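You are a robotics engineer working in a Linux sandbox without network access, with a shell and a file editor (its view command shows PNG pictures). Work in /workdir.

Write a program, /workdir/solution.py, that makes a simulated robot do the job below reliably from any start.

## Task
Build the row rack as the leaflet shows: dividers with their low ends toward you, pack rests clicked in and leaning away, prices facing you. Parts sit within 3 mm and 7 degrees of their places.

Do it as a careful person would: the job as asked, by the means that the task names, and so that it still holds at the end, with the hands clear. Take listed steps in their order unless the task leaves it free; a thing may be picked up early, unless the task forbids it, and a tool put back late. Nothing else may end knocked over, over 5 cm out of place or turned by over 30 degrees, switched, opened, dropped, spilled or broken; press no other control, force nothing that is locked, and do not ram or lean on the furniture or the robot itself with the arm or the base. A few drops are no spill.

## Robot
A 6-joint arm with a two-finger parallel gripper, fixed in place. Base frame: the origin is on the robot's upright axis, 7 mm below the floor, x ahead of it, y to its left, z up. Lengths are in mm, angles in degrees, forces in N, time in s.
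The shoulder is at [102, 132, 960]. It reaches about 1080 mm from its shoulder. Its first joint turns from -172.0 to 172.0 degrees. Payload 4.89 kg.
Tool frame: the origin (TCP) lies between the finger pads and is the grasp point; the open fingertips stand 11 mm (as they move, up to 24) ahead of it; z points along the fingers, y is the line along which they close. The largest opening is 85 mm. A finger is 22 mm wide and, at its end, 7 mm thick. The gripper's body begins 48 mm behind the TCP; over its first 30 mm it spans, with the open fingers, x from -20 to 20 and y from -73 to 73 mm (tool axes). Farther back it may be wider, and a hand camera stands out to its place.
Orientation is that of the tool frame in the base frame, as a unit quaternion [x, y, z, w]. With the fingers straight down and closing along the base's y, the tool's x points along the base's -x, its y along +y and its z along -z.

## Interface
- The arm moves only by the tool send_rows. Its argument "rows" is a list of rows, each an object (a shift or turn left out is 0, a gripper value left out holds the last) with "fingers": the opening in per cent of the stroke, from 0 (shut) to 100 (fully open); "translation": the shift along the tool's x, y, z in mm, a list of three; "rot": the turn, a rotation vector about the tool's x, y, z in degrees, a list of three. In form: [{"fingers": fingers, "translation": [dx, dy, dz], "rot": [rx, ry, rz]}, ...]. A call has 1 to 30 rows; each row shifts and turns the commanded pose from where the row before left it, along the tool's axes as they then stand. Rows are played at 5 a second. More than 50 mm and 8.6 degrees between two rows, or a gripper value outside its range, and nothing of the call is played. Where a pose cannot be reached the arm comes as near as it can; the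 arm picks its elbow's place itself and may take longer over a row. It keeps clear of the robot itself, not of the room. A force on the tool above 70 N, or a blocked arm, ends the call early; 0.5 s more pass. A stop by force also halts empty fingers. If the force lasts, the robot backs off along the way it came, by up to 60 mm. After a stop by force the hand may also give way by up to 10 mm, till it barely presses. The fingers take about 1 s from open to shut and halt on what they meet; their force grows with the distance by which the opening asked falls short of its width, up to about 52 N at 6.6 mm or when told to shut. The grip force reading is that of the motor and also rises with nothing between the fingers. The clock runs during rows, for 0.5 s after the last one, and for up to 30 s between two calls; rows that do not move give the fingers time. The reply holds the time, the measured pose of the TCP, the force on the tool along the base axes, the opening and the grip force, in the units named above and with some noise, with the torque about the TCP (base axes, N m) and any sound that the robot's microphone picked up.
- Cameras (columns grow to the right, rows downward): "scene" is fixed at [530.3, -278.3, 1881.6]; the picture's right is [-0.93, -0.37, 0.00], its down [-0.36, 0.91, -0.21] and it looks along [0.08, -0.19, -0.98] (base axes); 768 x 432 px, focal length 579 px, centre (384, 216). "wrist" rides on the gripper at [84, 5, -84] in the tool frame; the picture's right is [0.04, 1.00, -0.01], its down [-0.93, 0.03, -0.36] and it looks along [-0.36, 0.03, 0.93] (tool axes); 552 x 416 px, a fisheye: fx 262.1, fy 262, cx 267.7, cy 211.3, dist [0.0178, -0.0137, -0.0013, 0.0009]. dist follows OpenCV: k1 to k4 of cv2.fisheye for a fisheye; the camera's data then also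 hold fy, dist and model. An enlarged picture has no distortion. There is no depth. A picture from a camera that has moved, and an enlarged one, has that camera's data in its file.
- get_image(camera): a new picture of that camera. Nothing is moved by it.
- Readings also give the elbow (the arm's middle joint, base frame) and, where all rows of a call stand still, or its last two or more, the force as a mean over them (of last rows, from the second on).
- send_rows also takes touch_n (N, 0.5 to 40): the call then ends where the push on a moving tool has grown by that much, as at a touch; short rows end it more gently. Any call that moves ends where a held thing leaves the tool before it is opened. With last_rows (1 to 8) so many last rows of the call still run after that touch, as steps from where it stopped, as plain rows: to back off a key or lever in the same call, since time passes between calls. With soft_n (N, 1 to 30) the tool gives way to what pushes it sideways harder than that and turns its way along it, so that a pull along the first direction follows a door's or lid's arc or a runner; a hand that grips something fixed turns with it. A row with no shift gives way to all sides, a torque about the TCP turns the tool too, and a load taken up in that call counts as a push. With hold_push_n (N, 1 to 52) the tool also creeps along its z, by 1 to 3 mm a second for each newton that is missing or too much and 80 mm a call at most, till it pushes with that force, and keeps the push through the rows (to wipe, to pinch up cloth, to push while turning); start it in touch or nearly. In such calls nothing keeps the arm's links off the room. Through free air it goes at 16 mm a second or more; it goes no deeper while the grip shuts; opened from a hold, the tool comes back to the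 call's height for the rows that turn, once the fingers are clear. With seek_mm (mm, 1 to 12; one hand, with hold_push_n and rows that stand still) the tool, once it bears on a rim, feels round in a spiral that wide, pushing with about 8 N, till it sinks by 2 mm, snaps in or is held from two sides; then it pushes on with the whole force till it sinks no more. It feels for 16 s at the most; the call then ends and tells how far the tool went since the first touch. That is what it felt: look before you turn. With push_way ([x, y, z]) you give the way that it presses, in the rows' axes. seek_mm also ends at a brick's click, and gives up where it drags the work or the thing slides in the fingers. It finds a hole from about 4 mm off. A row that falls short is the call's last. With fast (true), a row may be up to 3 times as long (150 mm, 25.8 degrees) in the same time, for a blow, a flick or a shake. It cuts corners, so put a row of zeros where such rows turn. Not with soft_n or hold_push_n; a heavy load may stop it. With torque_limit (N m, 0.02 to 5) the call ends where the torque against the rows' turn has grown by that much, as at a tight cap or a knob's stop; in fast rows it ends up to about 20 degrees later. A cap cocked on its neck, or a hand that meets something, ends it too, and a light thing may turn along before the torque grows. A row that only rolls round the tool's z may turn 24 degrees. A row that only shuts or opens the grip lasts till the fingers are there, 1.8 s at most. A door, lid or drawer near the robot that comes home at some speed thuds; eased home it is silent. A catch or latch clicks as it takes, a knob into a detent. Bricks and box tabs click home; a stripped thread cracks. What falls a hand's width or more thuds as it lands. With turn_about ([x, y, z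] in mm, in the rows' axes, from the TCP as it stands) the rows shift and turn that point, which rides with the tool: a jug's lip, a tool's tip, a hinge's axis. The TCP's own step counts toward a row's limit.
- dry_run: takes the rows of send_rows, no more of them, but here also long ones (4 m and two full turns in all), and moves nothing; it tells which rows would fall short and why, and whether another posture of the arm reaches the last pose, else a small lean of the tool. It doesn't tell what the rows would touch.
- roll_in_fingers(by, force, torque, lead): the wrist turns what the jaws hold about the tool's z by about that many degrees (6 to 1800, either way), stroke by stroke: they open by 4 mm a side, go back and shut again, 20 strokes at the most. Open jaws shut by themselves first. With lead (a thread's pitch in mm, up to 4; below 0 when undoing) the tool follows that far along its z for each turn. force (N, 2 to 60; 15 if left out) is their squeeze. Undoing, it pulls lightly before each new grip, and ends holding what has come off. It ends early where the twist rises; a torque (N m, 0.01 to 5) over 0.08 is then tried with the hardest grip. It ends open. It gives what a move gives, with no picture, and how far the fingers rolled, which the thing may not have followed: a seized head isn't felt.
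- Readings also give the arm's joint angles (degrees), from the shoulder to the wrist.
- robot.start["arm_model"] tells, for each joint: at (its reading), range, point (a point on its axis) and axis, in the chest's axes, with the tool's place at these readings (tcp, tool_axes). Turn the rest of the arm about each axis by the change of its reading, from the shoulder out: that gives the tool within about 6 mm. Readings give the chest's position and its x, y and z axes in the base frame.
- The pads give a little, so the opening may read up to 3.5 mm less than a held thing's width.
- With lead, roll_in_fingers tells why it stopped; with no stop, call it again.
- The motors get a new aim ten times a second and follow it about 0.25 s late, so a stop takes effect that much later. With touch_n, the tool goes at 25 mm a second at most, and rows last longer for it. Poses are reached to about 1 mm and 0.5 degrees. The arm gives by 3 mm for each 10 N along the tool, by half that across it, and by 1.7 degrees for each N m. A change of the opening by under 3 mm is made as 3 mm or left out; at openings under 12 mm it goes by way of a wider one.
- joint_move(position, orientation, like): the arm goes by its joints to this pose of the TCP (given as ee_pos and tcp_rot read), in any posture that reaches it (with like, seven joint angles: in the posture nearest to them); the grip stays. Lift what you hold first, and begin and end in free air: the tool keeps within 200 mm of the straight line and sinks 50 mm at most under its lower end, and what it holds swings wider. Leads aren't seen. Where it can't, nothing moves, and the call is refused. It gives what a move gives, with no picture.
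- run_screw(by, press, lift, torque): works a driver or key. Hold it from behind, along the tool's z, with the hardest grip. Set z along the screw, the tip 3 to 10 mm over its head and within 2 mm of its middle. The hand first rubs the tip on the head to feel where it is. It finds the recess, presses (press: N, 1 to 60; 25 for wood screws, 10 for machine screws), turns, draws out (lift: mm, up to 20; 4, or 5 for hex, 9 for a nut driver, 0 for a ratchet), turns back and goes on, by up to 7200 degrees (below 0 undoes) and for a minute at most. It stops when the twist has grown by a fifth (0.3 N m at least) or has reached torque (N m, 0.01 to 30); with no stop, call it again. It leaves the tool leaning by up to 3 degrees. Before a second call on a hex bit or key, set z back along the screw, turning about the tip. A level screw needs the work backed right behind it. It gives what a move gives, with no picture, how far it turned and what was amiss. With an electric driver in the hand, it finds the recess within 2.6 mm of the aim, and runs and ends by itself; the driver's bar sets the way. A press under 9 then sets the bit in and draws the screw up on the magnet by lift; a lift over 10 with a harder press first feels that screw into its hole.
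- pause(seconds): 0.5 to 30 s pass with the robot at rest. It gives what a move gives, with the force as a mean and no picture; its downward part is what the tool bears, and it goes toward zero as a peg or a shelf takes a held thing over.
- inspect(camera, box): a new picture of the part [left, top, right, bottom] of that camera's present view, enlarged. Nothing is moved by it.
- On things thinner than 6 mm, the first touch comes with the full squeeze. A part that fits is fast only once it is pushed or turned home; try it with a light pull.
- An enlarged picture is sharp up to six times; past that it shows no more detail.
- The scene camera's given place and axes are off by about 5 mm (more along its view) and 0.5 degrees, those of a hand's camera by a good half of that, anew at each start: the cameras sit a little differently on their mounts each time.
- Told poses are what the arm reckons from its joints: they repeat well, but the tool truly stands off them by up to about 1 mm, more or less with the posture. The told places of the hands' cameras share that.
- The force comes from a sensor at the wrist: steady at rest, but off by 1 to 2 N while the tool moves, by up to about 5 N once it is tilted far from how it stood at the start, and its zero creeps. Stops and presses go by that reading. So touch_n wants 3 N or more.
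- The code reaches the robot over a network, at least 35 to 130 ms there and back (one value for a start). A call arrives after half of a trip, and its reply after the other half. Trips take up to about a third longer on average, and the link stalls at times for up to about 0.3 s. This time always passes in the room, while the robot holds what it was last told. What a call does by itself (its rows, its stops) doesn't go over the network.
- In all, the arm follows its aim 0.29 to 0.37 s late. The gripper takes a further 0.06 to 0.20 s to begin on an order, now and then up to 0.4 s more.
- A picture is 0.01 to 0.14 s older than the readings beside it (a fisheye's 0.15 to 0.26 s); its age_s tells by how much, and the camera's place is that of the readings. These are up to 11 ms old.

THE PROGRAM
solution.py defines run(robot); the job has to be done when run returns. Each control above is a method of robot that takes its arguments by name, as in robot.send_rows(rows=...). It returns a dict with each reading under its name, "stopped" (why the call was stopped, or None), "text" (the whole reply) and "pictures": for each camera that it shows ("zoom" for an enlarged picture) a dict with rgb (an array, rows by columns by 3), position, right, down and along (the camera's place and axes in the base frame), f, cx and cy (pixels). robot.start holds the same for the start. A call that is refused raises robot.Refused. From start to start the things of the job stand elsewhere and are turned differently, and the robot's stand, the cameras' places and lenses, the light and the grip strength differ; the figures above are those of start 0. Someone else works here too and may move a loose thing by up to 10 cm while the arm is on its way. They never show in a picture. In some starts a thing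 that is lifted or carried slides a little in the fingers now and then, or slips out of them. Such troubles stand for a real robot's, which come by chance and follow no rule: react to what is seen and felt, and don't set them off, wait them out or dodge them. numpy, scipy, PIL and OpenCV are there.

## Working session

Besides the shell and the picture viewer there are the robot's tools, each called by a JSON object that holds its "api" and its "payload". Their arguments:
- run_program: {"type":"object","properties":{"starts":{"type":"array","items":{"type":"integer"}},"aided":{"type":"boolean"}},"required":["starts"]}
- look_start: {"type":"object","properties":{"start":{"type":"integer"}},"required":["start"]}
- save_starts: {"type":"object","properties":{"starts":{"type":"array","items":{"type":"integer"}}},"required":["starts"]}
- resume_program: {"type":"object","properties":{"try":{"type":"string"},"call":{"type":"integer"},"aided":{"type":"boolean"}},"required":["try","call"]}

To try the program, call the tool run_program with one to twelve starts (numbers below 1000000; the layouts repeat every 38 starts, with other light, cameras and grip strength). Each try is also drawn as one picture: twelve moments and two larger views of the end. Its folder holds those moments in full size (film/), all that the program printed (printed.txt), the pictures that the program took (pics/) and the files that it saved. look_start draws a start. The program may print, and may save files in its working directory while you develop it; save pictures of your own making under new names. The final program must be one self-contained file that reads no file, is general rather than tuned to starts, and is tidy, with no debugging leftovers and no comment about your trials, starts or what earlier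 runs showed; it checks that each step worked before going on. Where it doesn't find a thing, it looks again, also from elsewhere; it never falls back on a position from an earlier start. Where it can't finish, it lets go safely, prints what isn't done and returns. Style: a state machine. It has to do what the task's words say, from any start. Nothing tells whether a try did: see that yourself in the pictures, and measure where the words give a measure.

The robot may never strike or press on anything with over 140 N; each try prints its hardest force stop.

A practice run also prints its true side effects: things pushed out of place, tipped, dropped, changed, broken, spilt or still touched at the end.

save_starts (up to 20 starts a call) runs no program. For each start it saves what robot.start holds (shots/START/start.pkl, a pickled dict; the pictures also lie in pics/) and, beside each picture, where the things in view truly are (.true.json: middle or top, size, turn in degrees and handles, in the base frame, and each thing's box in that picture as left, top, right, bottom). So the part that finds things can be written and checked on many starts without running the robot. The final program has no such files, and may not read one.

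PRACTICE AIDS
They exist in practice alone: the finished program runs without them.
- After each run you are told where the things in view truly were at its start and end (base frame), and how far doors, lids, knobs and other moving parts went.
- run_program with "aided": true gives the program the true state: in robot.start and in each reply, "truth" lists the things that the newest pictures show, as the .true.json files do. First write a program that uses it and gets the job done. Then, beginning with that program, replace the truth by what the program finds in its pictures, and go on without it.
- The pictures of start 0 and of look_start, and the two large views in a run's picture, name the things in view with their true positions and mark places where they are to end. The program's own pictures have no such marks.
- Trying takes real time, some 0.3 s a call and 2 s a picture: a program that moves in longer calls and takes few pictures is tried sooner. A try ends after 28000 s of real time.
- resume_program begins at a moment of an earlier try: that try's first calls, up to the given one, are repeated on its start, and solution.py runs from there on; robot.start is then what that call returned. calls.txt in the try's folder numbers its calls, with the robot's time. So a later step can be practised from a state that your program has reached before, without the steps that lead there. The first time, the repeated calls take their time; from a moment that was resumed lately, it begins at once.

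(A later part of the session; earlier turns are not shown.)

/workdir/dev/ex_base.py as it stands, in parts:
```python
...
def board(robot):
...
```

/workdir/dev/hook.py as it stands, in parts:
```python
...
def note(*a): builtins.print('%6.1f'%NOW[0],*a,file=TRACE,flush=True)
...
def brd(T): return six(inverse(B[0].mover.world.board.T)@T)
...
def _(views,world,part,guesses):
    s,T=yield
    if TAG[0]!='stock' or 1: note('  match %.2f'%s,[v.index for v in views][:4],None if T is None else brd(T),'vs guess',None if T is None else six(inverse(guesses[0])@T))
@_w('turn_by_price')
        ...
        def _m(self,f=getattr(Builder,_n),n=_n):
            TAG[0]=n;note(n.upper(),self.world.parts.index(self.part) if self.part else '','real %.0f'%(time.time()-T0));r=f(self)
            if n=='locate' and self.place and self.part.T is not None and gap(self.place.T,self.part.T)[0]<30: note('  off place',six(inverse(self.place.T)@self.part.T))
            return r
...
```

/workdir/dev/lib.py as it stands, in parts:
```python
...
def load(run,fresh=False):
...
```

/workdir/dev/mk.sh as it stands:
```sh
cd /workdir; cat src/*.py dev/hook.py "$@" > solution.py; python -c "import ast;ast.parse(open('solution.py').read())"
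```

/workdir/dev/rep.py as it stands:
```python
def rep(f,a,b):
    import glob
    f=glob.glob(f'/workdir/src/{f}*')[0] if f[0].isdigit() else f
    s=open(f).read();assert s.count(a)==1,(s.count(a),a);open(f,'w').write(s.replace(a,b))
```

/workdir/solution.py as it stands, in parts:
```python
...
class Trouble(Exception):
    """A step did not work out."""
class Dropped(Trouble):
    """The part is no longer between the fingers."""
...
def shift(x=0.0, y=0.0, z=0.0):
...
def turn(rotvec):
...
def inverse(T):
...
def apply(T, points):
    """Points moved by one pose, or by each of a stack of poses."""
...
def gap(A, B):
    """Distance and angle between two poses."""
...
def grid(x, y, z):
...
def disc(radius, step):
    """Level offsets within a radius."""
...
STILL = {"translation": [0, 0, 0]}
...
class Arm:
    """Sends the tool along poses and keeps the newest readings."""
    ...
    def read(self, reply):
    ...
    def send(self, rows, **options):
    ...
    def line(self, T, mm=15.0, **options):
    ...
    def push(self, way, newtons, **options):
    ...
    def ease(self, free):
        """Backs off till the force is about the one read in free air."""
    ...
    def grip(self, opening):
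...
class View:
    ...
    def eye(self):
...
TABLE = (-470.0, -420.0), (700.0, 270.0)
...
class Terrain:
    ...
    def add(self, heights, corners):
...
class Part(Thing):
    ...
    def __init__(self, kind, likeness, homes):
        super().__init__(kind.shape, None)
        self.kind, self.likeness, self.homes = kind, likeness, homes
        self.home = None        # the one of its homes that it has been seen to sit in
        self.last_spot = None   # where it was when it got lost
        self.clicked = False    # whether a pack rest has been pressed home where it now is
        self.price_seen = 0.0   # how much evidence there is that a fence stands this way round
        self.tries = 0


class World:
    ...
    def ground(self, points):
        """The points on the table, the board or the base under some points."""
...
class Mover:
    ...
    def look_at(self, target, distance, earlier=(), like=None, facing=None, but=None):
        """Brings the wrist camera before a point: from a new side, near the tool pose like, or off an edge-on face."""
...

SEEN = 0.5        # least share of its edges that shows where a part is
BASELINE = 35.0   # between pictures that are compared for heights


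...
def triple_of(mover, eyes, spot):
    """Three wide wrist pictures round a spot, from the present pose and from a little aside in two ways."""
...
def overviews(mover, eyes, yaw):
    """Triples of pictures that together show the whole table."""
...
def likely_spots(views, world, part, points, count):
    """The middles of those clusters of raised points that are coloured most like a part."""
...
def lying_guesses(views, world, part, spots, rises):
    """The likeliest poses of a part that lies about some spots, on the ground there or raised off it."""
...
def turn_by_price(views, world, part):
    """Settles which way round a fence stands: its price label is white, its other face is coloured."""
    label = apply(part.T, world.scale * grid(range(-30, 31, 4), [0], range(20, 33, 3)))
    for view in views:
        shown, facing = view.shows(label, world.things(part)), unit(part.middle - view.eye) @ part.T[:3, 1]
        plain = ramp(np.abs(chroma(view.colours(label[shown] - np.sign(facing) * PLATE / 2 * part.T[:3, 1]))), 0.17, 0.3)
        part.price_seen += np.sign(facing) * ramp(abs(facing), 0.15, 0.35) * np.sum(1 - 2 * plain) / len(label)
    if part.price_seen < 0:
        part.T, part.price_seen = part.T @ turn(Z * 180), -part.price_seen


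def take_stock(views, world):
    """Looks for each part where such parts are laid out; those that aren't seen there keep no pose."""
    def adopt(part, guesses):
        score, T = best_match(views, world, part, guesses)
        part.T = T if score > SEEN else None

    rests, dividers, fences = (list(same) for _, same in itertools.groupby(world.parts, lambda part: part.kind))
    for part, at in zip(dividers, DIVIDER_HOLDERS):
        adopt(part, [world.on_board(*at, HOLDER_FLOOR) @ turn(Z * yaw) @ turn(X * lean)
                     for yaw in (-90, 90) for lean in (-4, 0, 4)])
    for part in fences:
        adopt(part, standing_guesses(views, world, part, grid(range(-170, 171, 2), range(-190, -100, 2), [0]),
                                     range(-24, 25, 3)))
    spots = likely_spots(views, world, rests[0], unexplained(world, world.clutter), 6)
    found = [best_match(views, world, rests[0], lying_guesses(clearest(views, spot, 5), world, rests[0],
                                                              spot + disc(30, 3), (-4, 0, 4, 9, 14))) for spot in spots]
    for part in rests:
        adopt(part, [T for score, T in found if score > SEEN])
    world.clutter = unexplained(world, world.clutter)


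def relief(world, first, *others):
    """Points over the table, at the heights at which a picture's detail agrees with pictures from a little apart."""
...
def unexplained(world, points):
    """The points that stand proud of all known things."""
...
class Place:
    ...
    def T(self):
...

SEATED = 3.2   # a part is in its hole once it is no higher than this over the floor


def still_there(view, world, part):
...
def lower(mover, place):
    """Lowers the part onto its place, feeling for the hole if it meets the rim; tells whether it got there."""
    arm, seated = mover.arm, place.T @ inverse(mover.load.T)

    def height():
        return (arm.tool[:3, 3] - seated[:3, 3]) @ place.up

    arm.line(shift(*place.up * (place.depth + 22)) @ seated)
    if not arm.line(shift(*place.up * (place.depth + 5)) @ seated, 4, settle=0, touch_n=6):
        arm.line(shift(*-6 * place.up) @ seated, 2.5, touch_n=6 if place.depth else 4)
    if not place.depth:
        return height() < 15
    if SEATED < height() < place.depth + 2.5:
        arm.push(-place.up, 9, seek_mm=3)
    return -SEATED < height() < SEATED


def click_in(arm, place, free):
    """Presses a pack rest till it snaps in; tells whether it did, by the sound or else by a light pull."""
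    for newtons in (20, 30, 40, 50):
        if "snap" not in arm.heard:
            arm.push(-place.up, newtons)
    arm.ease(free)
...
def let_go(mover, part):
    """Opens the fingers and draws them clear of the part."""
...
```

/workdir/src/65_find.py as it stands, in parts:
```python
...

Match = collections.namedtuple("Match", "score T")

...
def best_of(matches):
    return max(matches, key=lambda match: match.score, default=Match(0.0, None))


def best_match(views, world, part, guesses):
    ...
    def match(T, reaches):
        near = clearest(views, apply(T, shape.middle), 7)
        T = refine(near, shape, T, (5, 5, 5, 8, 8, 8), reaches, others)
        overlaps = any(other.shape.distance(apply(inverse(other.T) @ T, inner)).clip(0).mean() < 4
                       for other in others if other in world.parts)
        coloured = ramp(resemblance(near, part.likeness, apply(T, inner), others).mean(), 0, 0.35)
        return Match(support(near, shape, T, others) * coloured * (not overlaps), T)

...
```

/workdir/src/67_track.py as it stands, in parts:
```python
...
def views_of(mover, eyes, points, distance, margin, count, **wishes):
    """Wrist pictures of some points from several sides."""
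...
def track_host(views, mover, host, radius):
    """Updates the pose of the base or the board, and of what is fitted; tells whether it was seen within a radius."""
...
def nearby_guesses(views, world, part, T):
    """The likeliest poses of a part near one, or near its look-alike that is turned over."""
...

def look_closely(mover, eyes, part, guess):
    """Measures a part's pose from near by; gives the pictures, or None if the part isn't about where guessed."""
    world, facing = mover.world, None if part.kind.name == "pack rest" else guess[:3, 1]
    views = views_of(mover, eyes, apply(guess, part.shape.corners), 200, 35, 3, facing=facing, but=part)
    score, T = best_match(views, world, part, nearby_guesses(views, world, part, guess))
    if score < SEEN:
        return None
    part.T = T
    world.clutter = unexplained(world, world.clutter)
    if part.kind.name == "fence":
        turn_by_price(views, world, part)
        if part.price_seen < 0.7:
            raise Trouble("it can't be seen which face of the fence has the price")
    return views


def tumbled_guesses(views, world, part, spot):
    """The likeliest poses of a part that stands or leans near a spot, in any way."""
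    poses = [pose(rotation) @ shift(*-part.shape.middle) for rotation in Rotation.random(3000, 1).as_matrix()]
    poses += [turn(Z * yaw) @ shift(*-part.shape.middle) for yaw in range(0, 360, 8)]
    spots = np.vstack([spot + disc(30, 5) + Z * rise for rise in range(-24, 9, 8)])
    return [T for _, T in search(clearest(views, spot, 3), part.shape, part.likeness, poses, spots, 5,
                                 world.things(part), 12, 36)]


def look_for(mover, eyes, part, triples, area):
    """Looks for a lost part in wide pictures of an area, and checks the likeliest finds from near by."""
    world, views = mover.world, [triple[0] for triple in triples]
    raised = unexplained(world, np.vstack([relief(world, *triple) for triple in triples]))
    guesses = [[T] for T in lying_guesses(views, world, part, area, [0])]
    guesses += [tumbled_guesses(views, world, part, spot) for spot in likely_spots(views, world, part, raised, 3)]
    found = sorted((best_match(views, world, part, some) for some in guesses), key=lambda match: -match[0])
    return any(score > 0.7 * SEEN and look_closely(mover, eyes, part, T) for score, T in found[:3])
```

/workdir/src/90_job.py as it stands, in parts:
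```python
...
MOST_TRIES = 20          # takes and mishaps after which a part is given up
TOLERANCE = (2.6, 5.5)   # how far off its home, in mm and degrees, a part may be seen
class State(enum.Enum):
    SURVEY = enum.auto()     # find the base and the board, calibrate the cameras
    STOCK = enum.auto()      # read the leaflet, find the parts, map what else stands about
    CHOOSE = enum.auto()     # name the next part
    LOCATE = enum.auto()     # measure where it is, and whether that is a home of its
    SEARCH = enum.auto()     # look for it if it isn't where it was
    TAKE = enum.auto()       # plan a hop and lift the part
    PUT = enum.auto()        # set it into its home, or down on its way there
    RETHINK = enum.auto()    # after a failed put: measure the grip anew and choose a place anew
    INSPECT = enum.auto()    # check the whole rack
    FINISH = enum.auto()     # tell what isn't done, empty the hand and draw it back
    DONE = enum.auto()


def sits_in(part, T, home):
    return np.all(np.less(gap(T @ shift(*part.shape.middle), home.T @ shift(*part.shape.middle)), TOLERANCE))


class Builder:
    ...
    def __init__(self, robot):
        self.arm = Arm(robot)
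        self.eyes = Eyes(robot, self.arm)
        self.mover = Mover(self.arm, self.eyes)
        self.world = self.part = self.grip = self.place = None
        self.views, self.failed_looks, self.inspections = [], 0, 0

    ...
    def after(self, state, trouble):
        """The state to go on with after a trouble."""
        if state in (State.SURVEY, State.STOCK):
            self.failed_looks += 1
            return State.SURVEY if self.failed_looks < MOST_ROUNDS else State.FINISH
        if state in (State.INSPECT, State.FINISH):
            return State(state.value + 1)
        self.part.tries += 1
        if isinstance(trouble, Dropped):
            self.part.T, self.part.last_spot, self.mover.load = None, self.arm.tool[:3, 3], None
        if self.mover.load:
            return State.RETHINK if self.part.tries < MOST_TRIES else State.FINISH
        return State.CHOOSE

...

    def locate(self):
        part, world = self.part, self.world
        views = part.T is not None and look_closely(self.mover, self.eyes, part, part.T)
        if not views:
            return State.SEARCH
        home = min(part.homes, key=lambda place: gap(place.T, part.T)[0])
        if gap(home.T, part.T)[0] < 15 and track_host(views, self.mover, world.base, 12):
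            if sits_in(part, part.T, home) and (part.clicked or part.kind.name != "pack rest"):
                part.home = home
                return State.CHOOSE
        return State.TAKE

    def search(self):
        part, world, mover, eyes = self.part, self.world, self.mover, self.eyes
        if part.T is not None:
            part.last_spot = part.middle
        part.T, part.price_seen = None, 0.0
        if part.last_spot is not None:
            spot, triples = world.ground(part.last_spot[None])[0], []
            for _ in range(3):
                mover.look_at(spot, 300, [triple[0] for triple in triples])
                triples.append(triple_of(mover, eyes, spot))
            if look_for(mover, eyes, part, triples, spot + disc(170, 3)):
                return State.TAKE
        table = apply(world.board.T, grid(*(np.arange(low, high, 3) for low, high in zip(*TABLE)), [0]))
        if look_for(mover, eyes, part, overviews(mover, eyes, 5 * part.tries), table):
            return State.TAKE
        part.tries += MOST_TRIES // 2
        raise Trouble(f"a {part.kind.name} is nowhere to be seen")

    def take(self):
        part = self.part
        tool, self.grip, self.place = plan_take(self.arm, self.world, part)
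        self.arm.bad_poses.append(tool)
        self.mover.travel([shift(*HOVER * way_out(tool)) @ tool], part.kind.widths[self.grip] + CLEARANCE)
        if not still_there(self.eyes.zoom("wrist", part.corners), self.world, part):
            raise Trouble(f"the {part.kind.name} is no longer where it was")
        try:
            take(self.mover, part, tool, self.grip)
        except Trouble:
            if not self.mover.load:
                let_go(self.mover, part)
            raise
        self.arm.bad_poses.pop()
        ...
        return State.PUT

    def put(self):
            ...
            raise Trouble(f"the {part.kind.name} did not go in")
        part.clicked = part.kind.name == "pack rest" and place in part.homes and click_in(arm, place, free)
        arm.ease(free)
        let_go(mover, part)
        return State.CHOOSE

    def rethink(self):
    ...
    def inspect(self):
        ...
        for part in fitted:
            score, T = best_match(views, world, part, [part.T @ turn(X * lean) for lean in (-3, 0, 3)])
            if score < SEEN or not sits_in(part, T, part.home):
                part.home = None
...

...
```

```bash
cd /workdir && ls -lt src | head -8 && grep -n "PROBES\|SURE\|haunts" src/*.py | head; grep -h -B6 -A8 "load 0.84.*in tool \[ *-*[0-9.]* *-*[0-9.]* *-*[5-9]\.\|load 0.94.*in tool \[ *-*[0-9.]* *-*[0-9.]* *-*[3-9]\." runs/026*/trace.txt | cut -c1-150 | head -50
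```

```text
total 108
-rw-r--r-- 1 agent agent  7886 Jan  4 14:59 90_job.py
-rw-r--r-- 1 agent agent  7142 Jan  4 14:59 10_geom.py
-rw-r--r-- 1 agent agent  8090 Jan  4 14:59 65_find.py
-rw-r--r-- 1 agent agent  6838 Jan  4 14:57 70_plan.py
-rw-r--r-- 1 agent agent  7256 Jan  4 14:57 40_kit.py
-rw-r--r-- 1 agent agent 11357 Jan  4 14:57 50_world.py
-rw-r--r-- 1 agent agent 10234 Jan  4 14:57 20_arm.py
 119.9   still True 38 0.91
 123.3      #71 13 {'touch_n': 6} [-1.  -1.   1.1] F [0.8 0.1 0. ] o 45.2  
 124.8      #72 1  [-1.  -1.   1.3] F [0.9 0.1 0.2] o 33.6  
 126.6      #73 4 {'touch_n': 15} [-0.8 -0.4 19.2] F [ 0.8  0.3 -0.2] o 33.6  
 126.6   took [-0.7  0.   1.5  0.   0.1  0. ]
 126.6 PUT 0 real 171
 135.8   load 0.84 [39] in tool [  1.5  -0.1  -9.5   0.  -10.2  -0.1]
 140.4   load 0.81 [40, 41] in tool [-0.4 -0.   1.  -0.2 -0.4 -0.1]
 146.5      #81 3  [-1.1 -0.  22.8] F [ 0.1  0.7 -0.2] o 33.2  
 148.2      #82 5 {'touch_n': 6} [-1.3 -0.2  5.7] F [ 0.   0.3 -0.2] o 33.2  
 149.8      #83 7 {'touch_n': 4} [-1.1  0.  -0.7] F [0.2 0.8 0. ] o 33.2 stopped in row 5: the force on the tool ch 
 149.8   lower True [ 0.  -1.  -0.8  0.1 -0.1 -0.2]
 151.1      #84 1  [-1.3  0.2 -0.7] F [0.  0.9 0.2] o 45.2  
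 153.2      #85 7  [-1.3  0.3 39.4] F [ 0.3  0.7 -0. ] o 45.2  
 153.2 CHOOSE 0 real 193
--
 396.9      #209 13 {'touch_n': 6} [-0.5 -0.2  0.2] F [-0.5  0.3  0.2] o 44.8  
 398.1      #210 1  [-0.4 -0.4  0. ] F [-0.5  0.4  0.2] o 33.3  
 400.0      #211 4 {'touch_n': 15} [-0.5  0.1 18.3] F [-0.6  0.3 -0.6] o 33.3  
 400.0   took [ 0.3  0.   0.4  0.  -0.2  0. ]
 400.0 PUT 2 real 397
 408.5   host True [78] [0.85 0.3  0.5 ] [-0.9 -2.  -0.   0.   0.   0.2]
 408.5   load 0.94 [79] in tool [5.4 0.2 0.2 0.  4.4 0.1]
 414.7   load 0.87 [80, 81] in tool [ 3.7 -0.1  2.9 -0.   1.6  0.2]
 421.7      #220 3  [-0.7 -0.1 32.2] F [-2.6  3.3 -1.5] o 33.3  
 423.4      #221 5 {'touch_n': 6} [-0.4  0.1 15.2] F [-2.7  3.3 -1.5] o 33.3  
 425.1      #222 11 {'touch_n': 6} [-0.7 -0.2  9. ] F [-2.5  3.  -0.9] o 33.3 stopped in row 6: the force on the tool ch 
 430.5      #223 5 {'hold_push_n': 9, 'seek_mm': 3} [-0.1  1.5 -1. ] F [-3.1  3.2  5.2] o 33.3 stopped in row 5: it sank and bears again, 
 430.5   lower True [ 0.2 -3.2 -0.1 -1.8 -0.  -0. ]
 431.8      #224 3  [-0.2  1.4  0.2] F [-2.5  3.2 -1.6] o 33.3  
 433.1      #225 1  [-0.1  1.5  0.3] F [-2.6  3.1 -1.5] o 45.9  
```

```bash
cd /workdir && cat > /tmp/e.py <<'E'
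exec(open('/workdir/dev/rep.py').read())
rep('65','''SEEN = 0.5        # least share of its edges that shows where a part is
BASELINE = 35.0   # between pictures that are compared for heights
''','''SEEN, SURE = 0.5, 0.68   # shares of its edges that show where a part may be, and where it surely is
BASELINE = 35.0          # between pictures that are compared for heights
''')
rep('65','''"score T")''','''"score T views", defaults=(0.0, None, ()))''')
rep('65','default=Match(0.0, None)','default=Match()')
rep('65','(not overlaps), T)','(not overlaps), T, near)')
rep('65','''        score, T = best_match(views, world, part, guesses)
        part.T = T if score > SEEN else None''','''        match = best_match(views, world, part, guesses)
        part.T = match.T if match.score > SEEN else None''')
rep('65','[T for score, T in found if score > SEEN]','[match.T for match in found if match.score > SEEN]')
s=open('src/67_track.py').read()
a=s.index('def look_closely');b=s.index('def tumbled_guesses');c=s.index('def look_for')
s=s[:a]+'''def look_closely(mover, eyes, part, guess):
    """Matches a part to pictures from near by, about where it is guessed to be."""
    facing = None if part.kind.name == "pack rest" else guess[:3, 1]
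    views = views_of(mover, eyes, apply(guess, part.shape.corners), 200, 35, 3, facing=facing, but=part)
    return best_match(views, mover.world, part, nearby_guesses(views, mover.world, part, guess))


'''+s[b:c]+'''def candidates(world, part, triples, area):
    """The likeliest poses of a lost part in wide pictures of an area."""
    views, chosen = [triple[0] for triple in triples], []
    raised = unexplained(world, np.vstack([relief(world, *triple) for triple in triples]))
    guesses = [[T] for T in lying_guesses(views, world, part, area, [0])]
    guesses += [tumbled_guesses(views, world, part, spot) for spot in likely_spots(views, world, part, raised, 3)]
    for match in sorted((best_match(views, world, part, some) for some in guesses), key=lambda match: -match.score):
        if match.score > 0.7 * SEEN and all(max(gap(match.T, T)) > 10 for T in chosen):
            chosen.append(match.T)
    return chosen[:3]


def candidates_near(mover, eyes, part, spot):
    spot, triples = mover.world.ground(spot[None])[0], []
    for _ in range(3):
        mover.look_at(spot, 300, [triple[0] for triple in triples])
        triples.append(triple_of(mover, eyes, spot))
    return candidates(mover.world, part, triples, spot + disc(170, 3))


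def candidates_anywhere(mover, eyes, part):
    table = apply(mover.world.board.T, grid(*(np.arange(low, high, 3) for low, high in zip(*TABLE)), [0]))
    return candidates(mover.world, part, overviews(mover, eyes, 5 * part.tries), table)
'''
open('src/67_track.py','w').write(s)
rep('50','''        self.last_spot = None   # where it was when it got lost
''','''        self.last_spot = None   # where it was when it got lost
        self.haunts = []        # poses to look at first if it is lost
''')
s=open('src/90_job.py').read()
a=s.index('    def locate');b=s.index('    def take')
s=s[:a]+'''    def locate(self):
        part, self.match = self.part, Match()
        if part.T is not None:
            part.last_spot, part.haunts = part.middle, [part.T]
        return State.JUDGE if self.check(part.haunts) > SURE else State.SEARCH

    def check(self, guesses):
        """Looks closely at guessed poses till the part is surely found; gives the best score so far."""
        for guess in guesses:
            if self.match.score <= SURE:
                self.match = best_of([self.match, look_closely(self.mover, self.eyes, self.part, guess)])
        return self.match.score

    def search(self):
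        part, self.part.T, self.part.price_seen = self.part, None, 0.0
        if part.last_spot is not None and self.check(candidates_near(self.mover, self.eyes, part, part.last_spot)) > SEEN:
            return State.JUDGE
        if self.check(candidates_anywhere(self.mover, self.eyes, part)) > SEEN:
            return State.JUDGE
        part.tries += MOST_TRIES // 2
        raise Trouble(f"a {part.kind.name} is nowhere to be seen")

    def judge(self):
        part, world, views = self.part, self.world, self.match.views
        part.T = self.match.T
        world.clutter = unexplained(world, world.clutter)
        if part.kind.name == "fence":
            turn_by_price(views, world, part)
        home = min(part.homes, key=lambda place: gap(place.T, part.T)[0])
        if gap(home.T, part.T)[0] < 15 and track_host(views, self.mover, world.base, 12):
            if sits_in(part, part.T, home) and (part.clicked or part.kind.name != "pack rest"):
                part.home = home
                return State.CHOOSE
        return State.TAKE

'''+s[b:]
open('src/90_job.py','w').write(s)
rep('65','''        part.T, part.price_seen = part.T @ turn(Z * 180), -part.price_seen
''','''        part.T, part.price_seen = part.T @ turn(Z * 180), -part.price_seen
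    if part.price_seen < 0.7:
        raise Trouble("it can't be seen which face of the fence has the price")
''')
rep('90','''    LOCATE = enum.auto()     # measure where it is, and whether that is a home of its
    SEARCH = enum.auto()     # look for it if it isn't where it was
''','''    LOCATE = enum.auto()     # measure where it is
    SEARCH = enum.auto()     # look for it if it isn't where it was
    JUDGE = enum.auto()      # tell whether it sits in a home of its
''')
rep('90','self.world = self.part = self.grip','self.world = self.part = self.match = self.grip')
rep('90','''            self.part.T, self.part.last_spot, self.mover.load = None, self.arm.tool[:3, 3], None
''','''            self.part.T, self.part.last_spot, self.mover.load = None, self.arm.tool[:3, 3], None
            self.part.haunts = [T for T in (self.match.T, self.place.T) if np.hypot(*(T - self.arm.tool)[:2, 3]) < 70]
''')
rep('90','''def sits_in(part, T, home):
    return np.all(np.less(gap(T @ shift(*part.shape.middle), home.T @ shift(*part.shape.middle)), TOLERANCE))
''','''def sits_in(part, T, home, leeway=1.0):
    """Whether a part seen at pose T is in a home; it can't truly be lower than the home's floor."""
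    off = shift(*-part.shape.middle) @ inverse(home.T) @ T @ shift(*part.shape.middle)
    off[2, 3] = max(off[2, 3], off[2, 3] / 3)
    return np.all(np.divide(gap(np.eye(4), off), TOLERANCE) < leeway)
''')
rep('90','''            score, T = best_match(views, world, part, [part.T @ turn(X * lean) for lean in (-3, 0, 3)])
            if score < SEEN or not sits_in(part, T, part.home):''','''            match = best_match(views, world, part, [part.T @ turn(X * lean) for lean in (-3, 0, 3)])
            if match.score < SEEN or not sits_in(part, match.T, part.home, 1.4):''')
rep('90','''        part.clicked = part.kind.name == "pack rest" and place in part.homes and click_in(arm, place, free)
        arm.ease(free)
        let_go(mover, part)
''','''        clicked = part.kind.name == "pack rest" and place in part.homes and click_in(arm, place, free)
        arm.ease(free)
        let_go(mover, part)
        part.clicked = clicked and "pop" not in arm.heard
''')
rep('80','''    if not arm.line(shift(*place.up * (place.depth + 5)) @ seated, 4, settle=0, touch_n=6):
        arm.line(shift(*-6 * place.up) @ seated, 2.5, touch_n=6 if place.depth else 4)
    if not place.depth:
        return height() < 15
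    if SEATED < height() < place.depth + 2.5:
        arm.push(-place.up, 9, seek_mm=3)
    return -SEATED < height() < SEATED
''','''    if not place.depth:
        arm.line(shift(*-6 * place.up) @ seated, 2.5, touch_n=4)
        return height() < 15
    for aside in PROBES @ place.T[:3, :2].T:
        if not arm.line(shift(*aside + place.up * (place.depth + 4)) @ seated, 4, settle=0, touch_n=8):
            arm.line(shift(*aside - 6 * place.up) @ seated, 2.5, touch_n=6)
        if abs(height() - place.depth - 0.5) > 2:
            break
    if SEATED < height() < place.depth + 2.5:
        arm.push(-place.up, 9, seek_mm=3)
    return -SEATED < height() < SEATED
''')
rep('80','''over the floor
''','''over the floor
PROBES = np.array([(0, 0), (0, -0.9), (0, 0.9), (0.9, 0), (-0.9, 0), (0, 0)])   # aims to try after meeting the rim
''')
rep('80','PROBES @ place.T[:3, :2].T','PROBES @ place.host.T[:3, :2].T')
rep('dev/hook.py',"    s,T=yield\n    if TAG","    s,T,_=yield\n    if TAG")
rep('dev/hook.py',"if n=='locate' and","if n=='judge' and")
E
python /tmp/e.py; cat > dev/drop.py <<'E'

RNG=[None];DROPPED=set()
_follow=Arm.follow
def _f(self,poses,opening=None,settle=2,**o):
    b=B[0]
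    if RNG[0] is None: RNG[0]=np.random.default_rng(int(np.sum(b.eyes.lenses['scene']['rgb'])))
    if TAG[0]=='put' and settle==3 and b.mover.load and id(b.part) not in DROPPED:
        DROPPED.add(id(b.part))
        if RNG[0].random()<(0.25 if b.part.kind.name=='pack rest' else 0.3):
            n=RNG[0].integers(1,len(poses)+1);_follow(self,poses[:n],None,0);self.grip(self.opening+10);note('DROP at',brd(self.tool@b.mover.load.T),n,len(poses));self.send([STILL]*3)
            raise Dropped('dropped on purpose')
    return _follow(self,poses,opening,settle,**o)
Arm.follow=_f
E
sh dev/mk.sh; python -m pyflakes solution.py 2>&1 | head
```

```text
python3.13: No module named pyflakes
```

{"api": "run_program", "payload": {"starts": [38002,38008,38009,38010,38011,38012,38013,38014,38015,38018,38019,38021]}}

```text
start 38002: the program ran to its end; ended at 1138 s after 739 calls; force stops 0; side effects: none; picture: runs/028_start38002/film.png
truly, at the start (base frame, mm): row divider middle [922.0, -135.0, 786.0], turned 133.0 degrees; row divider middle [888.0, -166.0, 786.0], turned 133.0 degrees; row divider middle [591.0, -444.0, 786.0], turned 133.0 degrees; row divider middle [557.0, -475.0, 786.0], turned 133.0 degrees; price fence middle [617.0, -330.0, 770.0], turned -137.0 degrees; price fence middle [677.0, -235.0, 770.0], turned -140.0 degrees; price fence middle [760.0, -158.0, 770.0], turned 45.0 degrees; pack rest middle [968.0, -277.0, 762.0], turned 127.0 degrees; pack rest middle [843.0, -431.0, 754.0], turned -137.0 degrees; pack rest middle [339.0, -527.0, 747.0], turned 132.0 degrees; glue shelf middle [367.0, -216.0, 751.0], turned -152.0 degrees; row rack parts board middle [758.0, -325.0, 753.0], turned -137.0 degrees
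truly, at the end (base frame, mm): row divider middle [888.0, -249.0, 790.0], turned -46.0 degrees; row divider middle [819.0, -315.0, 790.0], turned -47.0 degrees; row divider middle [749.0, -381.0, 790.0], turned -46.0 degrees; row divider middle [676.0, -450.0, 790.0], turned -47.0 degrees; price fence middle [818.0, -242.0, 777.0], turned -137.0 degrees; price fence middle [746.0, -310.0, 777.0], turned -137.0 degrees; price fence middle [675.0, -378.0, 777.0], turned -137.0 degrees; pack rest middle [722.0, -427.0, 794.0], turned -137.0 degrees; pack rest middle [864.0, -292.0, 794.0], turned -137.0 degrees; pack rest middle [793.0, -360.0, 794.0], turned -137.0 degrees; glue shelf middle [367.0, -216.0, 751.0], turned -152.0 degrees; thumb nut middle [500.0, -534.0, 747.0], turned 174.0 degrees
PUT: the pack rest did not go in
PUT: the part slipped out of the fingers
PUT: the part slipped out of the fingers
The rack is built.

start 38008: the program did not end by itself; ended at 70 s after 88 calls; force stops 0; side effects: none; picture: runs/028_start38008/film.png
truly, at the start (base frame, mm): row divider middle [642.0, 459.0, 783.0], turned 2.0 degrees; row divider middle [643.0, 411.0, 783.0], turned -178.0 degrees; row divider middle [655.0, -6.0, 783.0], turned -178.0 degrees; row divider middle [656.0, -53.0, 783.0], turned -178.0 degrees; price fence middle [569.0, 201.0, 769.0], turned 92.0 degrees; price fence middle [557.0, 77.0, 766.0], turned 94.0 degrees; price fence middle [548.0, 311.0, 766.0], turned 92.0 degrees; pack rest middle [699.0, 524.0, 748.0], turned 125.0 degrees; pack rest middle [753.0, -102.0, 748.0], turned -88.0 degrees; pack rest middle [525.0, -90.0, 747.0], turned -161.0 degrees; row rack parts board middle [678.0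, 204.0, 748.0], turned -88.0 degrees; row rack base middle [711.0, 205.0, 753.0], turned -88.0 degrees
truly, at the end (base frame, mm): row divider middle [642.0, 459.0, 783.0], turned 2.0 degrees; row divider middle [643.0, 411.0, 783.0], turned -178.0 degrees; row divider middle [655.0, -6.0, 783.0], turned -178.0 degrees; row divider middle [656.0, -53.0, 783.0], turned -178.0 degrees; price fence middle [569.0, 201.0, 769.0], turned 92.0 degrees; price fence middle [557.0, 77.0, 766.0], turned 94.0 degrees; price fence middle [548.0, 311.0, 766.0], turned 92.0 degrees; pack rest middle [699.0, 524.0, 748.0], turned 125.0 degrees; pack rest middle [753.0, -102.0, 748.0], turned -88.0 degrees; pack rest middle [525.0, -90.0, 747.0], turned -161.0 degrees; stand pillar middle [571.0, -244.0, 745.0], turned -176.0 degrees; row rack parts board middle [678.0, 204.0, 748.0], turned -88.0 degrees; row rack base middle [711.0, 205.0, 753.0], turned -88.0 degrees

start 38009: the program ran to its end; ended at 1386 s after 929 calls; force stops 0; side effects: none; picture: runs/028_start38009/film.png
truly, at the start (base frame, mm): row divider middle [920.0, -329.0, 792.0], turned 122.0 degrees; row divider middle [878.0, -355.0, 792.0], turned 122.0 degrees; row divider middle [509.0, -582.0, 792.0], turned 122.0 degrees; row divider middle [467.0, -607.0, 792.0], turned 122.0 degrees; price fence middle [650.0, -397.0, 777.0], turned 32.0 degrees; price fence middle [545.0, -461.0, 777.0], turned 32.0 degrees; price fence middle [755.0, -332.0, 777.0], turned 32.0 degrees; pack rest middle [959.0, -499.0, 759.0], turned 92.0 degrees; pack rest middle [510.0, -759.0, 757.0], turned -81.0 degrees; pack rest middle [203.0, -734.0, 750.0], turned -50.0 degrees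; stand pillar middle [519.0, -223.0, 752.0], turned -136.0 degrees; glue shelf middle [290.0, -530.0, 752.0], turned 116.0 degrees; row rack parts board middle [709.0, -493.0, 756.0], turned -148.0 degrees; row rack base middle [727.0, -523.0, 761.0], turned -148.0 degrees
truly, at the end (base frame, mm): row divider middle [485.0, -398.0, 745.0], turned -135.0 degrees; row divider middle [680.0, -553.0, 796.0], turned -58.0 degrees; row divider middle [857.0, -443.0, 796.0], turned -58.0 degrees; row divider middle [770.0, -497.0, 796.0], turned -58.0 degrees; price fence middle [783.0, -423.0, 781.0], turned -148.0 degrees; price fence middle [694.0, -477.0, 781.0], turned -148.0 degrees; price fence middle [605.0, -532.0, 781.0], turned -148.0 degrees; pack rest middle [821.0, -483.0, 800.0], turned -148.0 degrees; pack rest middle [733.0, -539.0, 800.0], turned -148.0 degrees; pack rest middle [644.0, -594.0, 800.0], turned -147.0 degrees; glue shelf middle [290.0, -530.0, 752.0], turned 116.0 degrees; stand pillar middle [519.0, -223.0, 752.0], turned -136.0 degrees
PUT: the pack rest did not go in
PUT: the pack rest did not go in
PUT: the pack rest did not go in
PUT: the pack rest did not go in
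PUT: there is no clear way for the arm
PUT: the arm fell short of its aim
PUT: the divider did not go in
PUT: the divider did not go in
RETHINK: the part slipped out of the fingers
TAKE: the fingers did not close on the part
TAKE: there is no way to take the divider home
TAKE: there is no way to take the divider home
TAKE: there is no way to take the divider home
TAKE: there is no way to take the divider home
TAKE: there is no way to take the divider home
TAKE: there is no way to take the divider home
TAKE: there is no way to take the divider home
TAKE: there is no way to take the divider home
TAKE: there is no way to take the divider home
TAKE: there is no way to take the divider home
TAKE: there is no way to take the divider home
TAKE: there is no way to take the divider home
TAKE: there is no way to take the divider home
PUT: there is no clear way for the arm
PUT: the divider did not go in
Not fitted: divider

start 38010: the program did not end by itself; ended at 74 s after 88 calls; force stops 0; side effects: none; picture: runs/028_start38010/film.png
truly, at the start (base frame, mm): row divider middle [691.0, -380.0, 785.0], turned 124.0 degrees; row divider middle [651.0, -406.0, 785.0], turned -56.0 degrees; row divider middle [302.0, -641.0, 785.0], turned 124.0 degrees; row divider middle [262.0, -668.0, 785.0], turned 124.0 degrees; price fence middle [332.0, -523.0, 771.0], turned -146.0 degrees; price fence middle [530.0, -390.0, 771.0], turned 34.0 degrees; price fence middle [415.0, -449.0, 768.0], turned 34.0 degrees; pack rest middle [801.0, -427.0, 745.0], turned -132.0 degrees; pack rest middle [309.0, -794.0, 753.0], turned 75.0 degrees; pack rest middle [209.0, -691.0, 749.0], turned 72.0 degrees
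truly, at the end (base frame, mm): row divider middle [691.0, -380.0, 785.0], turned 124.0 degrees; row divider middle [651.0, -406.0, 785.0], turned -56.0 degrees; row divider middle [302.0, -641.0, 785.0], turned 124.0 degrees; row divider middle [262.0, -668.0, 785.0], turned 124.0 degrees; price fence middle [332.0, -523.0, 771.0], turned -146.0 degrees; price fence middle [530.0, -390.0, 771.0], turned 34.0 degrees; price fence middle [415.0, -449.0, 768.0], turned 34.0 degrees; pack rest middle [801.0, -427.0, 745.0], turned -132.0 degrees; pack rest middle [309.0, -794.0, 753.0], turned 75.0 degrees; pack rest middle [209.0, -691.0, 749.0], turned 72.0 degrees

start 38011: the program did not end by itself; ended at 71 s after 88 calls; force stops 0; side effects: none; picture: runs/028_start38011/film.png
truly, at the start (base frame, mm): row divider middle [800.0, -312.0, 783.0], turned -44.0 degrees; row divider middle [767.0, -346.0, 783.0], turned -44.0 degrees; row divider middle [474.0, -648.0, 783.0], turned -44.0 degrees; row divider middle [440.0, -682.0, 783.0], turned -44.0 degrees; price fence middle [562.0, -440.0, 769.0], turned -134.0 degrees; price fence middle [478.0, -525.0, 769.0], turned -134.0 degrees; price fence middle [645.0, -355.0, 769.0], turned -134.0 degrees; pack rest middle [967.0, -380.0, 742.0], turned 56.0 degrees; pack rest middle [540.0, -816.0, 750.0], turned -44.0 degrees; pack rest middle [322.0, -674.0, 742.0], turned 2.0 degrees
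truly, at the end (base frame, mm): row divider middle [800.0, -312.0, 783.0], turned -44.0 degrees; row divider middle [767.0, -346.0, 783.0], turned -44.0 degrees; row divider middle [474.0, -648.0, 783.0], turned -44.0 degrees; row divider middle [440.0, -682.0, 783.0], turned -44.0 degrees; price fence middle [562.0, -440.0, 769.0], turned -134.0 degrees; price fence middle [478.0, -525.0, 769.0], turned -134.0 degrees; price fence middle [645.0, -355.0, 769.0], turned -134.0 degrees; pack rest middle [967.0, -380.0, 742.0], turned 56.0 degrees; pack rest middle [540.0, -816.0, 750.0], turned -44.0 degrees; pack rest middle [322.0, -674.0, 742.0], turned 2.0 degrees; stand pillar middle [485.0, -612.0, 753.0], turned -117.0 degrees

start 38012: the program ran to its end; ended at 946 s after 662 calls; force stops 0; side effects: none; picture: runs/028_start38012/film.png
truly, at the start (base frame, mm): row divider middle [812.0, -168.0, 786.0], turned 146.0 degrees; row divider middle [784.0, -209.0, 786.0], turned 146.0 degrees; row divider middle [541.0, -568.0, 786.0], turned 146.0 degrees; row divider middle [513.0, -608.0, 786.0], turned 146.0 degrees; price fence middle [593.0, -341.0, 772.0], turned 56.0 degrees; price fence middle [524.0, -443.0, 772.0], turned 56.0 degrees; price fence middle [662.0, -239.0, 772.0], turned 56.0 degrees; pack rest middle [981.0, -204.0, 749.0], turned 34.0 degrees; pack rest middle [643.0, -726.0, 753.0], turned -59.0 degrees; pack rest middle [401.0, -616.0, 745.0], turned -142.0 degrees
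truly, at the end (base frame, mm): row divider middle [805.0, -299.0, 790.0], turned -34.0 degrees; row divider middle [688.0, -471.0, 790.0], turned -34.0 degrees; row divider middle [629.0, -558.0, 790.0], turned -34.0 degrees; row divider middle [747.0, -385.0, 790.0], turned -34.0 degrees; price fence middle [729.0, -308.0, 776.0], turned -124.0 degrees; price fence middle [670.0, -394.0, 776.0], turned -124.0 degrees; price fence middle [612.0, -481.0, 776.0], turned -124.0 degrees; pack rest middle [790.0, -349.0, 795.0], turned -124.0 degrees; pack rest middle [731.0, -435.0, 795.0], turned -124.0 degrees; pack rest middle [672.0, -522.0, 795.0], turned -124.0 degrees
TAKE: the fingers did not close on the part
The rack is built.

start 38013: the program ran to its end; ended at 7 s after 4 calls; force stops 0; side effects: none; picture: runs/028_start38013/film.png
truly, at the start (base frame, mm): row divider middle [722.0, 210.0, 793.0], turned 166.0 degrees; row divider middle [710.0, 162.0, 793.0], turned 166.0 degrees; row divider middle [603.0, -262.0, 793.0], turned 166.0 degrees; row divider middle [590.0, -310.0, 793.0], turned 166.0 degrees; price fence middle [574.0, -29.0, 779.0], turned 76.0 degrees; price fence middle [544.0, -150.0, 779.0], turned 76.0 degrees; price fence middle [605.0, 91.0, 779.0], turned 76.0 degrees; pack rest middle [930.0, 206.0, 755.0], turned 46.0 degrees; pack rest middle [700.0, -374.0, 760.0], turned -77.0 degrees; pack rest middle [452.0, -275.0, 756.0], turned 20.0 degrees; row rack parts board middle [685.0, -57.0, 757.0], turned -104.0 degrees; row rack base middle [719.0, -66.0, 762.0], turned -104.0 degrees
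truly, at the end (base frame, mm): row divider middle [722.0, 210.0, 793.0], turned 166.0 degrees; row divider middle [710.0, 162.0, 793.0], turned 166.0 degrees; row divider middle [603.0, -262.0, 793.0], turned 166.0 degrees; row divider middle [590.0, -310.0, 793.0], turned 166.0 degrees; price fence middle [574.0, -29.0, 779.0], turned 76.0 degrees; price fence middle [544.0, -150.0, 779.0], turned 76.0 degrees; price fence middle [605.0, 91.0, 779.0], turned 76.0 degrees; pack rest middle [930.0, 206.0, 755.0], turned 46.0 degrees; pack rest middle [700.0, -374.0, 760.0], turned -77.0 degrees; pack rest middle [452.0, -275.0, 756.0], turned 20.0 degrees
SURVEY: the arm fell short of its aim
SURVEY: the arm fell short of its aim
SURVEY: the arm fell short of its aim
Not fitted: any part
FINISH: the arm fell short of its aim

start 38014: the program ran to its end; ended at 962 s after 646 calls; force stops 0; side effects: none; picture: runs/028_start38014/film.png
truly, at the start (base frame, mm): row divider middle [634.0, 417.0, 786.0], turned 178.0 degrees; row divider middle [632.0, 369.0, 786.0], turned -2.0 degrees; row divider middle [619.0, -58.0, 786.0], turned 178.0 degrees; row divider middle [617.0, -106.0, 786.0], turned 178.0 degrees; price fence middle [524.0, 170.0, 769.0], turned 81.0 degrees; price fence middle [539.0, 37.0, 772.0], turned 88.0 degrees; price fence middle [547.0, 279.0, 772.0], turned 88.0 degrees; pack rest middle [779.0, 437.0, 754.0], turned -91.0 degrees; pack rest middle [739.0, -132.0, 754.0], turned 67.0 degrees; pack rest middle [630.0, -174.0, 749.0], turned -120.0 degrees
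truly, at the end (base frame, mm): row divider middle [697.0, 307.0, 790.0], turned -2.0 degrees; row divider middle [693.0, 202.0, 790.0], turned -2.0 degrees; row divider middle [687.0, -2.0, 790.0], turned -2.0 degrees; row divider middle [690.0, 100.0, 790.0], turned -2.0 degrees; price fence middle [638.0, 258.0, 776.0], turned -92.0 degrees; price fence middle [635.0, 154.0, 776.0], turned -92.0 degrees; price fence middle [632.0, 53.0, 776.0], turned -92.0 degrees; pack rest middle [710.0, 255.0, 794.0], turned -92.0 degrees; pack rest middle [704.0, 50.0, 794.0], turned -92.0 degrees; pack rest middle [707.0, 153.0, 794.0], turned -92.0 degrees
The rack is built.

start 38015: the program ran to its end; ended at 2484 s after 1471 calls; force stops 0; side effects: none; picture: runs/028_start38015/film.png
truly, at the start (base frame, mm): row divider middle [502.0, 608.0, 780.0], turned -168.0 degrees; row divider middle [511.0, 561.0, 780.0], turned -168.0 degrees; row divider middle [597.0, 143.0, 780.0], turned -168.0 degrees; row divider middle [607.0, 95.0, 780.0], turned -168.0 degrees; price fence middle [449.0, 454.0, 766.0], turned -78.0 degrees; price fence middle [498.0, 216.0, 766.0], turned 102.0 degrees; price fence middle [473.0, 335.0, 766.0], turned -78.0 degrees; pack rest middle [614.0, 677.0, 745.0], turned 23.0 degrees; pack rest middle [685.0, 141.0, 748.0], turned 9.0 degrees; pack rest middle [491.0, 7.0, 744.0], turned -5.0 degrees; row rack parts board middle [583.0, 358.0, 745.0], turned -78.0 degrees; row rack base middle [616.0, 364.0, 750.0], turned -78.0 degrees
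truly, at the end (base frame, mm): row divider middle [585.0, 513.0, 784.0], turned 12.0 degrees; row divider middle [649.0, 213.0, 784.0], turned 12.0 degrees; row divider middle [597.0, 143.0, 780.0], turned -168.0 degrees; row divider middle [627.0, 314.0, 784.0], turned 12.0 degrees; price fence middle [541.0, 451.0, 770.0], turned -78.0 degrees; price fence middle [562.0, 350.0, 770.0], turned -78.0 degrees; price fence middle [583.0, 251.0, 770.0], turned -78.0 degrees; pack rest middle [611.0, 466.0, 788.0], turned -78.0 degrees; pack rest middle [685.0, 141.0, 748.0], turned 9.0 degrees; pack rest middle [491.0, 7.0, 744.0], turned -5.0 degrees; row rack parts board middle [583.0, 358.0, 745.0], turned -78.0 degrees; row rack base middle [613.0, 362.0, 750.0], turned -78.0 degrees
 there is no way to take the pack rest home
TAKE: there is no way to take the pack rest home
TAKE: there is no way to take the pack rest home
TAKE: there is no way to take the pack rest home
TAKE: there is no way to take the pack rest home
TAKE: there is no way to take the pack rest home
TAKE: there is no way to take the pack rest home
TAKE: there is no way to take the pack rest home
TAKE: there is no way to take the pack rest home
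TAKE: there is no way to take the pack rest home
TAKE: there is no way to take the pack rest home
TAKE: there is no way to take the pack rest home
TAKE: there is no way to take the pack rest home
TAKE: there is no way to take the pack rest home
TAKE: there is no way to take the pack rest home
TAKE: there is no way to take the pack rest home
TAKE: there is no way to take the pack rest home
TAKE: there is no way to take the pack rest home
TAKE: there is no way to take the pack rest home
TAKE: there is no way to take the pack rest home
TAKE: there is no way to take the pack rest home
TAKE: there is no way to take the pack rest home
TAKE: there is no way to take the pack rest home
TAKE: there is no way to take the pack rest home
TAKE: there is no way to take the pack rest home
TAKE: there is no way to take the pack rest home
TAKE: there is no way to take the pack rest home
PUT: the divider did not go in
PUT: the divider did not go in
PUT: the divider did not go in
PUT: the divider did not go in
PUT: the divider did not go in
TAKE: there is no way to take the divider home
TAKE: there is no way to take the divider home
TAKE: there is no way to take the divider home
TAKE: there is no way to take the divider home
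TAKE: there is no way to take the divider home
TAKE: there is no way to take the divider home
TAKE: there is no way to take the divider home
TAKE: there is no way to take the divider home
TAKE: there is no way to take the divider home
TAKE: there is no way to take the divider home
TAKE: there is no way to take the divider home
TAKE: there is no way to take the divider home
TAKE: there is no way to take the divider home
TAKE: there is no way to take the divider home
TAKE: there is no way to take the divider home
TAKE: there is no way to take the divider home
TAKE: there is no way to take the divider home
TAKE: there is no way to take the divider home
TAKE: there is no way to take the divider home
TAKE: there is no way to take the divider home
TAKE: there is no way to take the fence home
Not fitted: pack rest, pack rest, divider

start 38018: the program ran to its end; ended at 832 s after 564 calls; force stops 0; side effects: none; picture: runs/028_start38018/film.png
truly, at the start (base frame, mm): row divider middle [777.0, -296.0, 784.0], turned -52.0 degrees; row divider middle [740.0, -326.0, 784.0], turned -52.0 degrees; row divider middle [413.0, -581.0, 784.0], turned -52.0 degrees; row divider middle [375.0, -609.0, 784.0], turned -52.0 degrees; price fence middle [527.0, -390.0, 770.0], turned -142.0 degrees; price fence middle [435.0, -462.0, 770.0], turned -142.0 degrees; price fence middle [620.0, -317.0, 770.0], turned -142.0 degrees; pack rest middle [892.0, -437.0, 749.0], turned -146.0 degrees; pack rest middle [441.0, -785.0, 744.0], turned -111.0 degrees; pack rest middle [279.0, -521.0, 749.0], turned 47.0 degrees; thumb nut middle [404.0, -520.0, 760.0], turned -179.0 degrees; thumb nut middle [594.0, -402.0, 753.0], turned -149.0 degrees
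truly, at the end (base frame, mm): row divider middle [748.0, -410.0, 787.0], turned -52.0 degrees; row divider middle [670.0, -471.0, 787.0], turned -52.0 degrees; row divider middle [512.0, -595.0, 787.0], turned -52.0 degrees; row divider middle [592.0, -532.0, 787.0], turned -52.0 degrees; price fence middle [676.0, -397.0, 774.0], turned -142.0 degrees; price fence middle [598.0, -459.0, 774.0], turned -142.0 degrees; price fence middle [519.0, -520.0, 774.0], turned -142.0 degrees; pack rest middle [719.0, -452.0, 792.0], turned -142.0 degrees; pack rest middle [561.0, -575.0, 792.0], turned -142.0 degrees; pack rest middle [640.0, -513.0, 792.0], turned -142.0 degrees
The rack is built.

start 38019: the program did not end by itself; ended at 69 s after 88 calls; force stops 0; side effects: none; picture: runs/028_start38019/film.png
truly, at the start (base frame, mm): row divider middle [653.0, 301.0, 789.0], turned 180.0 degrees; row divider middle [653.0, 254.0, 789.0], turned 180.0 degrees; row divider middle [652.0, -160.0, 789.0], turned 180.0 degrees; row divider middle [652.0, -207.0, 789.0], turned 180.0 degrees; price fence middle [573.0, 47.0, 775.0], turned 90.0 degrees; price fence middle [555.0, -69.0, 772.0], turned 90.0 degrees; price fence middle [555.0, 166.0, 772.0], turned 92.0 degrees; pack rest middle [813.0, 289.0, 757.0], turned -167.0 degrees; pack rest middle [850.0, -244.0, 749.0], turned 9.0 degrees; pack rest middle [464.0, -227.0, 749.0], turned -76.0 degrees; row rack parts board middle [681.0, 47.0, 754.0], turned -90.0 degrees; row rack base middle [714.0, 47.0, 759.0], turned -90.0 degrees
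truly, at the end (base frame, mm): row divider middle [653.0, 301.0, 789.0], turned 180.0 degrees; row divider middle [653.0, 254.0, 789.0], turned 180.0 degrees; row divider middle [652.0, -160.0, 789.0], turned 180.0 degrees; row divider middle [652.0, -207.0, 789.0], turned 180.0 degrees; price fence middle [573.0, 47.0, 775.0], turned 90.0 degrees; price fence middle [555.0, -69.0, 772.0], turned 90.0 degrees; price fence middle [555.0, 166.0, 772.0], turned 92.0 degrees; pack rest middle [813.0, 289.0, 757.0], turned -167.0 degrees; pack rest middle [850.0, -244.0, 749.0], turned 9.0 degrees; pack rest middle [464.0, -227.0, 749.0], turned -76.0 degrees; stand pillar middle [435.0, -272.0, 751.0], turned -129.0 degrees; glue stick middle [526.0, -333.0, 754.0], turned 63.0 degrees; row rack parts board middle [681.0, 47.0, 754.0], turned -90.0 degrees; row rack base middle [714.0, 47.0, 759.0], turned -90.0 degrees

start 38021: the program ran to its end; ended at 1233 s after 763 calls; force stops 0; side effects: none; picture: runs/028_start38021/film.png
truly, at the start (base frame, mm): row divider middle [831.0, -165.0, 792.0], turned 146.0 degrees; row divider middle [804.0, -204.0, 792.0], turned 146.0 degrees; row divider middle [571.0, -546.0, 792.0], turned 146.0 degrees; row divider middle [544.0, -584.0, 792.0], turned 146.0 degrees; price fence middle [621.0, -330.0, 778.0], turned 56.0 degrees; price fence middle [555.0, -427.0, 778.0], turned 55.0 degrees; price fence middle [679.0, -222.0, 775.0], turned 54.0 degrees; pack rest middle [913.0, -153.0, 757.0], turned -164.0 degrees; pack rest middle [691.0, -678.0, 761.0], turned -152.0 degrees; pack rest middle [406.0, -532.0, 752.0], turned -14.0 degrees
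truly, at the end (base frame, mm): row divider middle [824.0, -290.0, 796.0], turned -35.0 degrees; row divider middle [655.0, -534.0, 796.0], turned -34.0 degrees; row divider middle [710.0, -453.0, 796.0], turned -35.0 degrees; row divider middle [768.0, -370.0, 796.0], turned -35.0 degrees; price fence middle [752.0, -298.0, 782.0], turned -125.0 degrees; price fence middle [695.0, -379.0, 782.0], turned -125.0 degrees; price fence middle [638.0, -461.0, 782.0], turned -125.0 degrees; pack rest middle [695.0, -501.0, 800.0], turned -124.0 degrees; pack rest middle [809.0, -337.0, 800.0], turned -125.0 degrees; pack rest middle [752.0, -419.0, 800.0], turned -125.0 degrees; glue shelf middle [483.0, -37.0, 755.0], turned -144.0 degrees
PUT: the part slipped out of the fingers
TAKE: the pack rest is no longer where it was
PUT: the part slipped out of the fingers
TAKE: the fingers did not close on the part
The rack is built.
```

```bash
cd /workdir; ls runs/028_start38008; tail -3 runs/028_start38008/trace.txt runs/028_start38008/printed.txt runs/028_start38010/trace.txt; cat /sys/fs/cgroup/memory.events /sys/fs/cgroup/memory.max /sys/fs/cgroup/memory.peak 2>/dev/null; dmesg 2>/dev/null | grep -i "killed process" | tail -5; free -m; grep -h "CHOOSE  real\|FINISH" runs/028*/trace.txt | cut -c1-60 | head -24
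```

```text
calls.txt
film
film.png
pics
printed.txt
solution.py
trace.txt
               total        used        free      shared  buff/cache   available
Mem:            3984         348        3666          13         189        3636
Swap:              0           0           0
  73.7 CHOOSE  real 235
1127.1 FINISH  real 1247
  68.9 CHOOSE  real 207
1374.4 FINISH  real 1406
  70.4 CHOOSE  real 207
 936.7 FINISH  real 1039
   6.1 FINISH  real 4
   7.1 !! FINISH: the arm fell short of its aim
  73.3 CHOOSE  real 220
 950.7 FINISH  real 995
  70.2 CHOOSE  real 236
2373.2 CHOOSE  real 2795
2449.8 CHOOSE  real 2865
2474.2 FINISH  real 2885
  77.1 CHOOSE  real 233
 821.2 FINISH  real 938
  77.0 CHOOSE  real 207
1220.7 FINISH  real 1303tail: option used in invalid context -- 3
```

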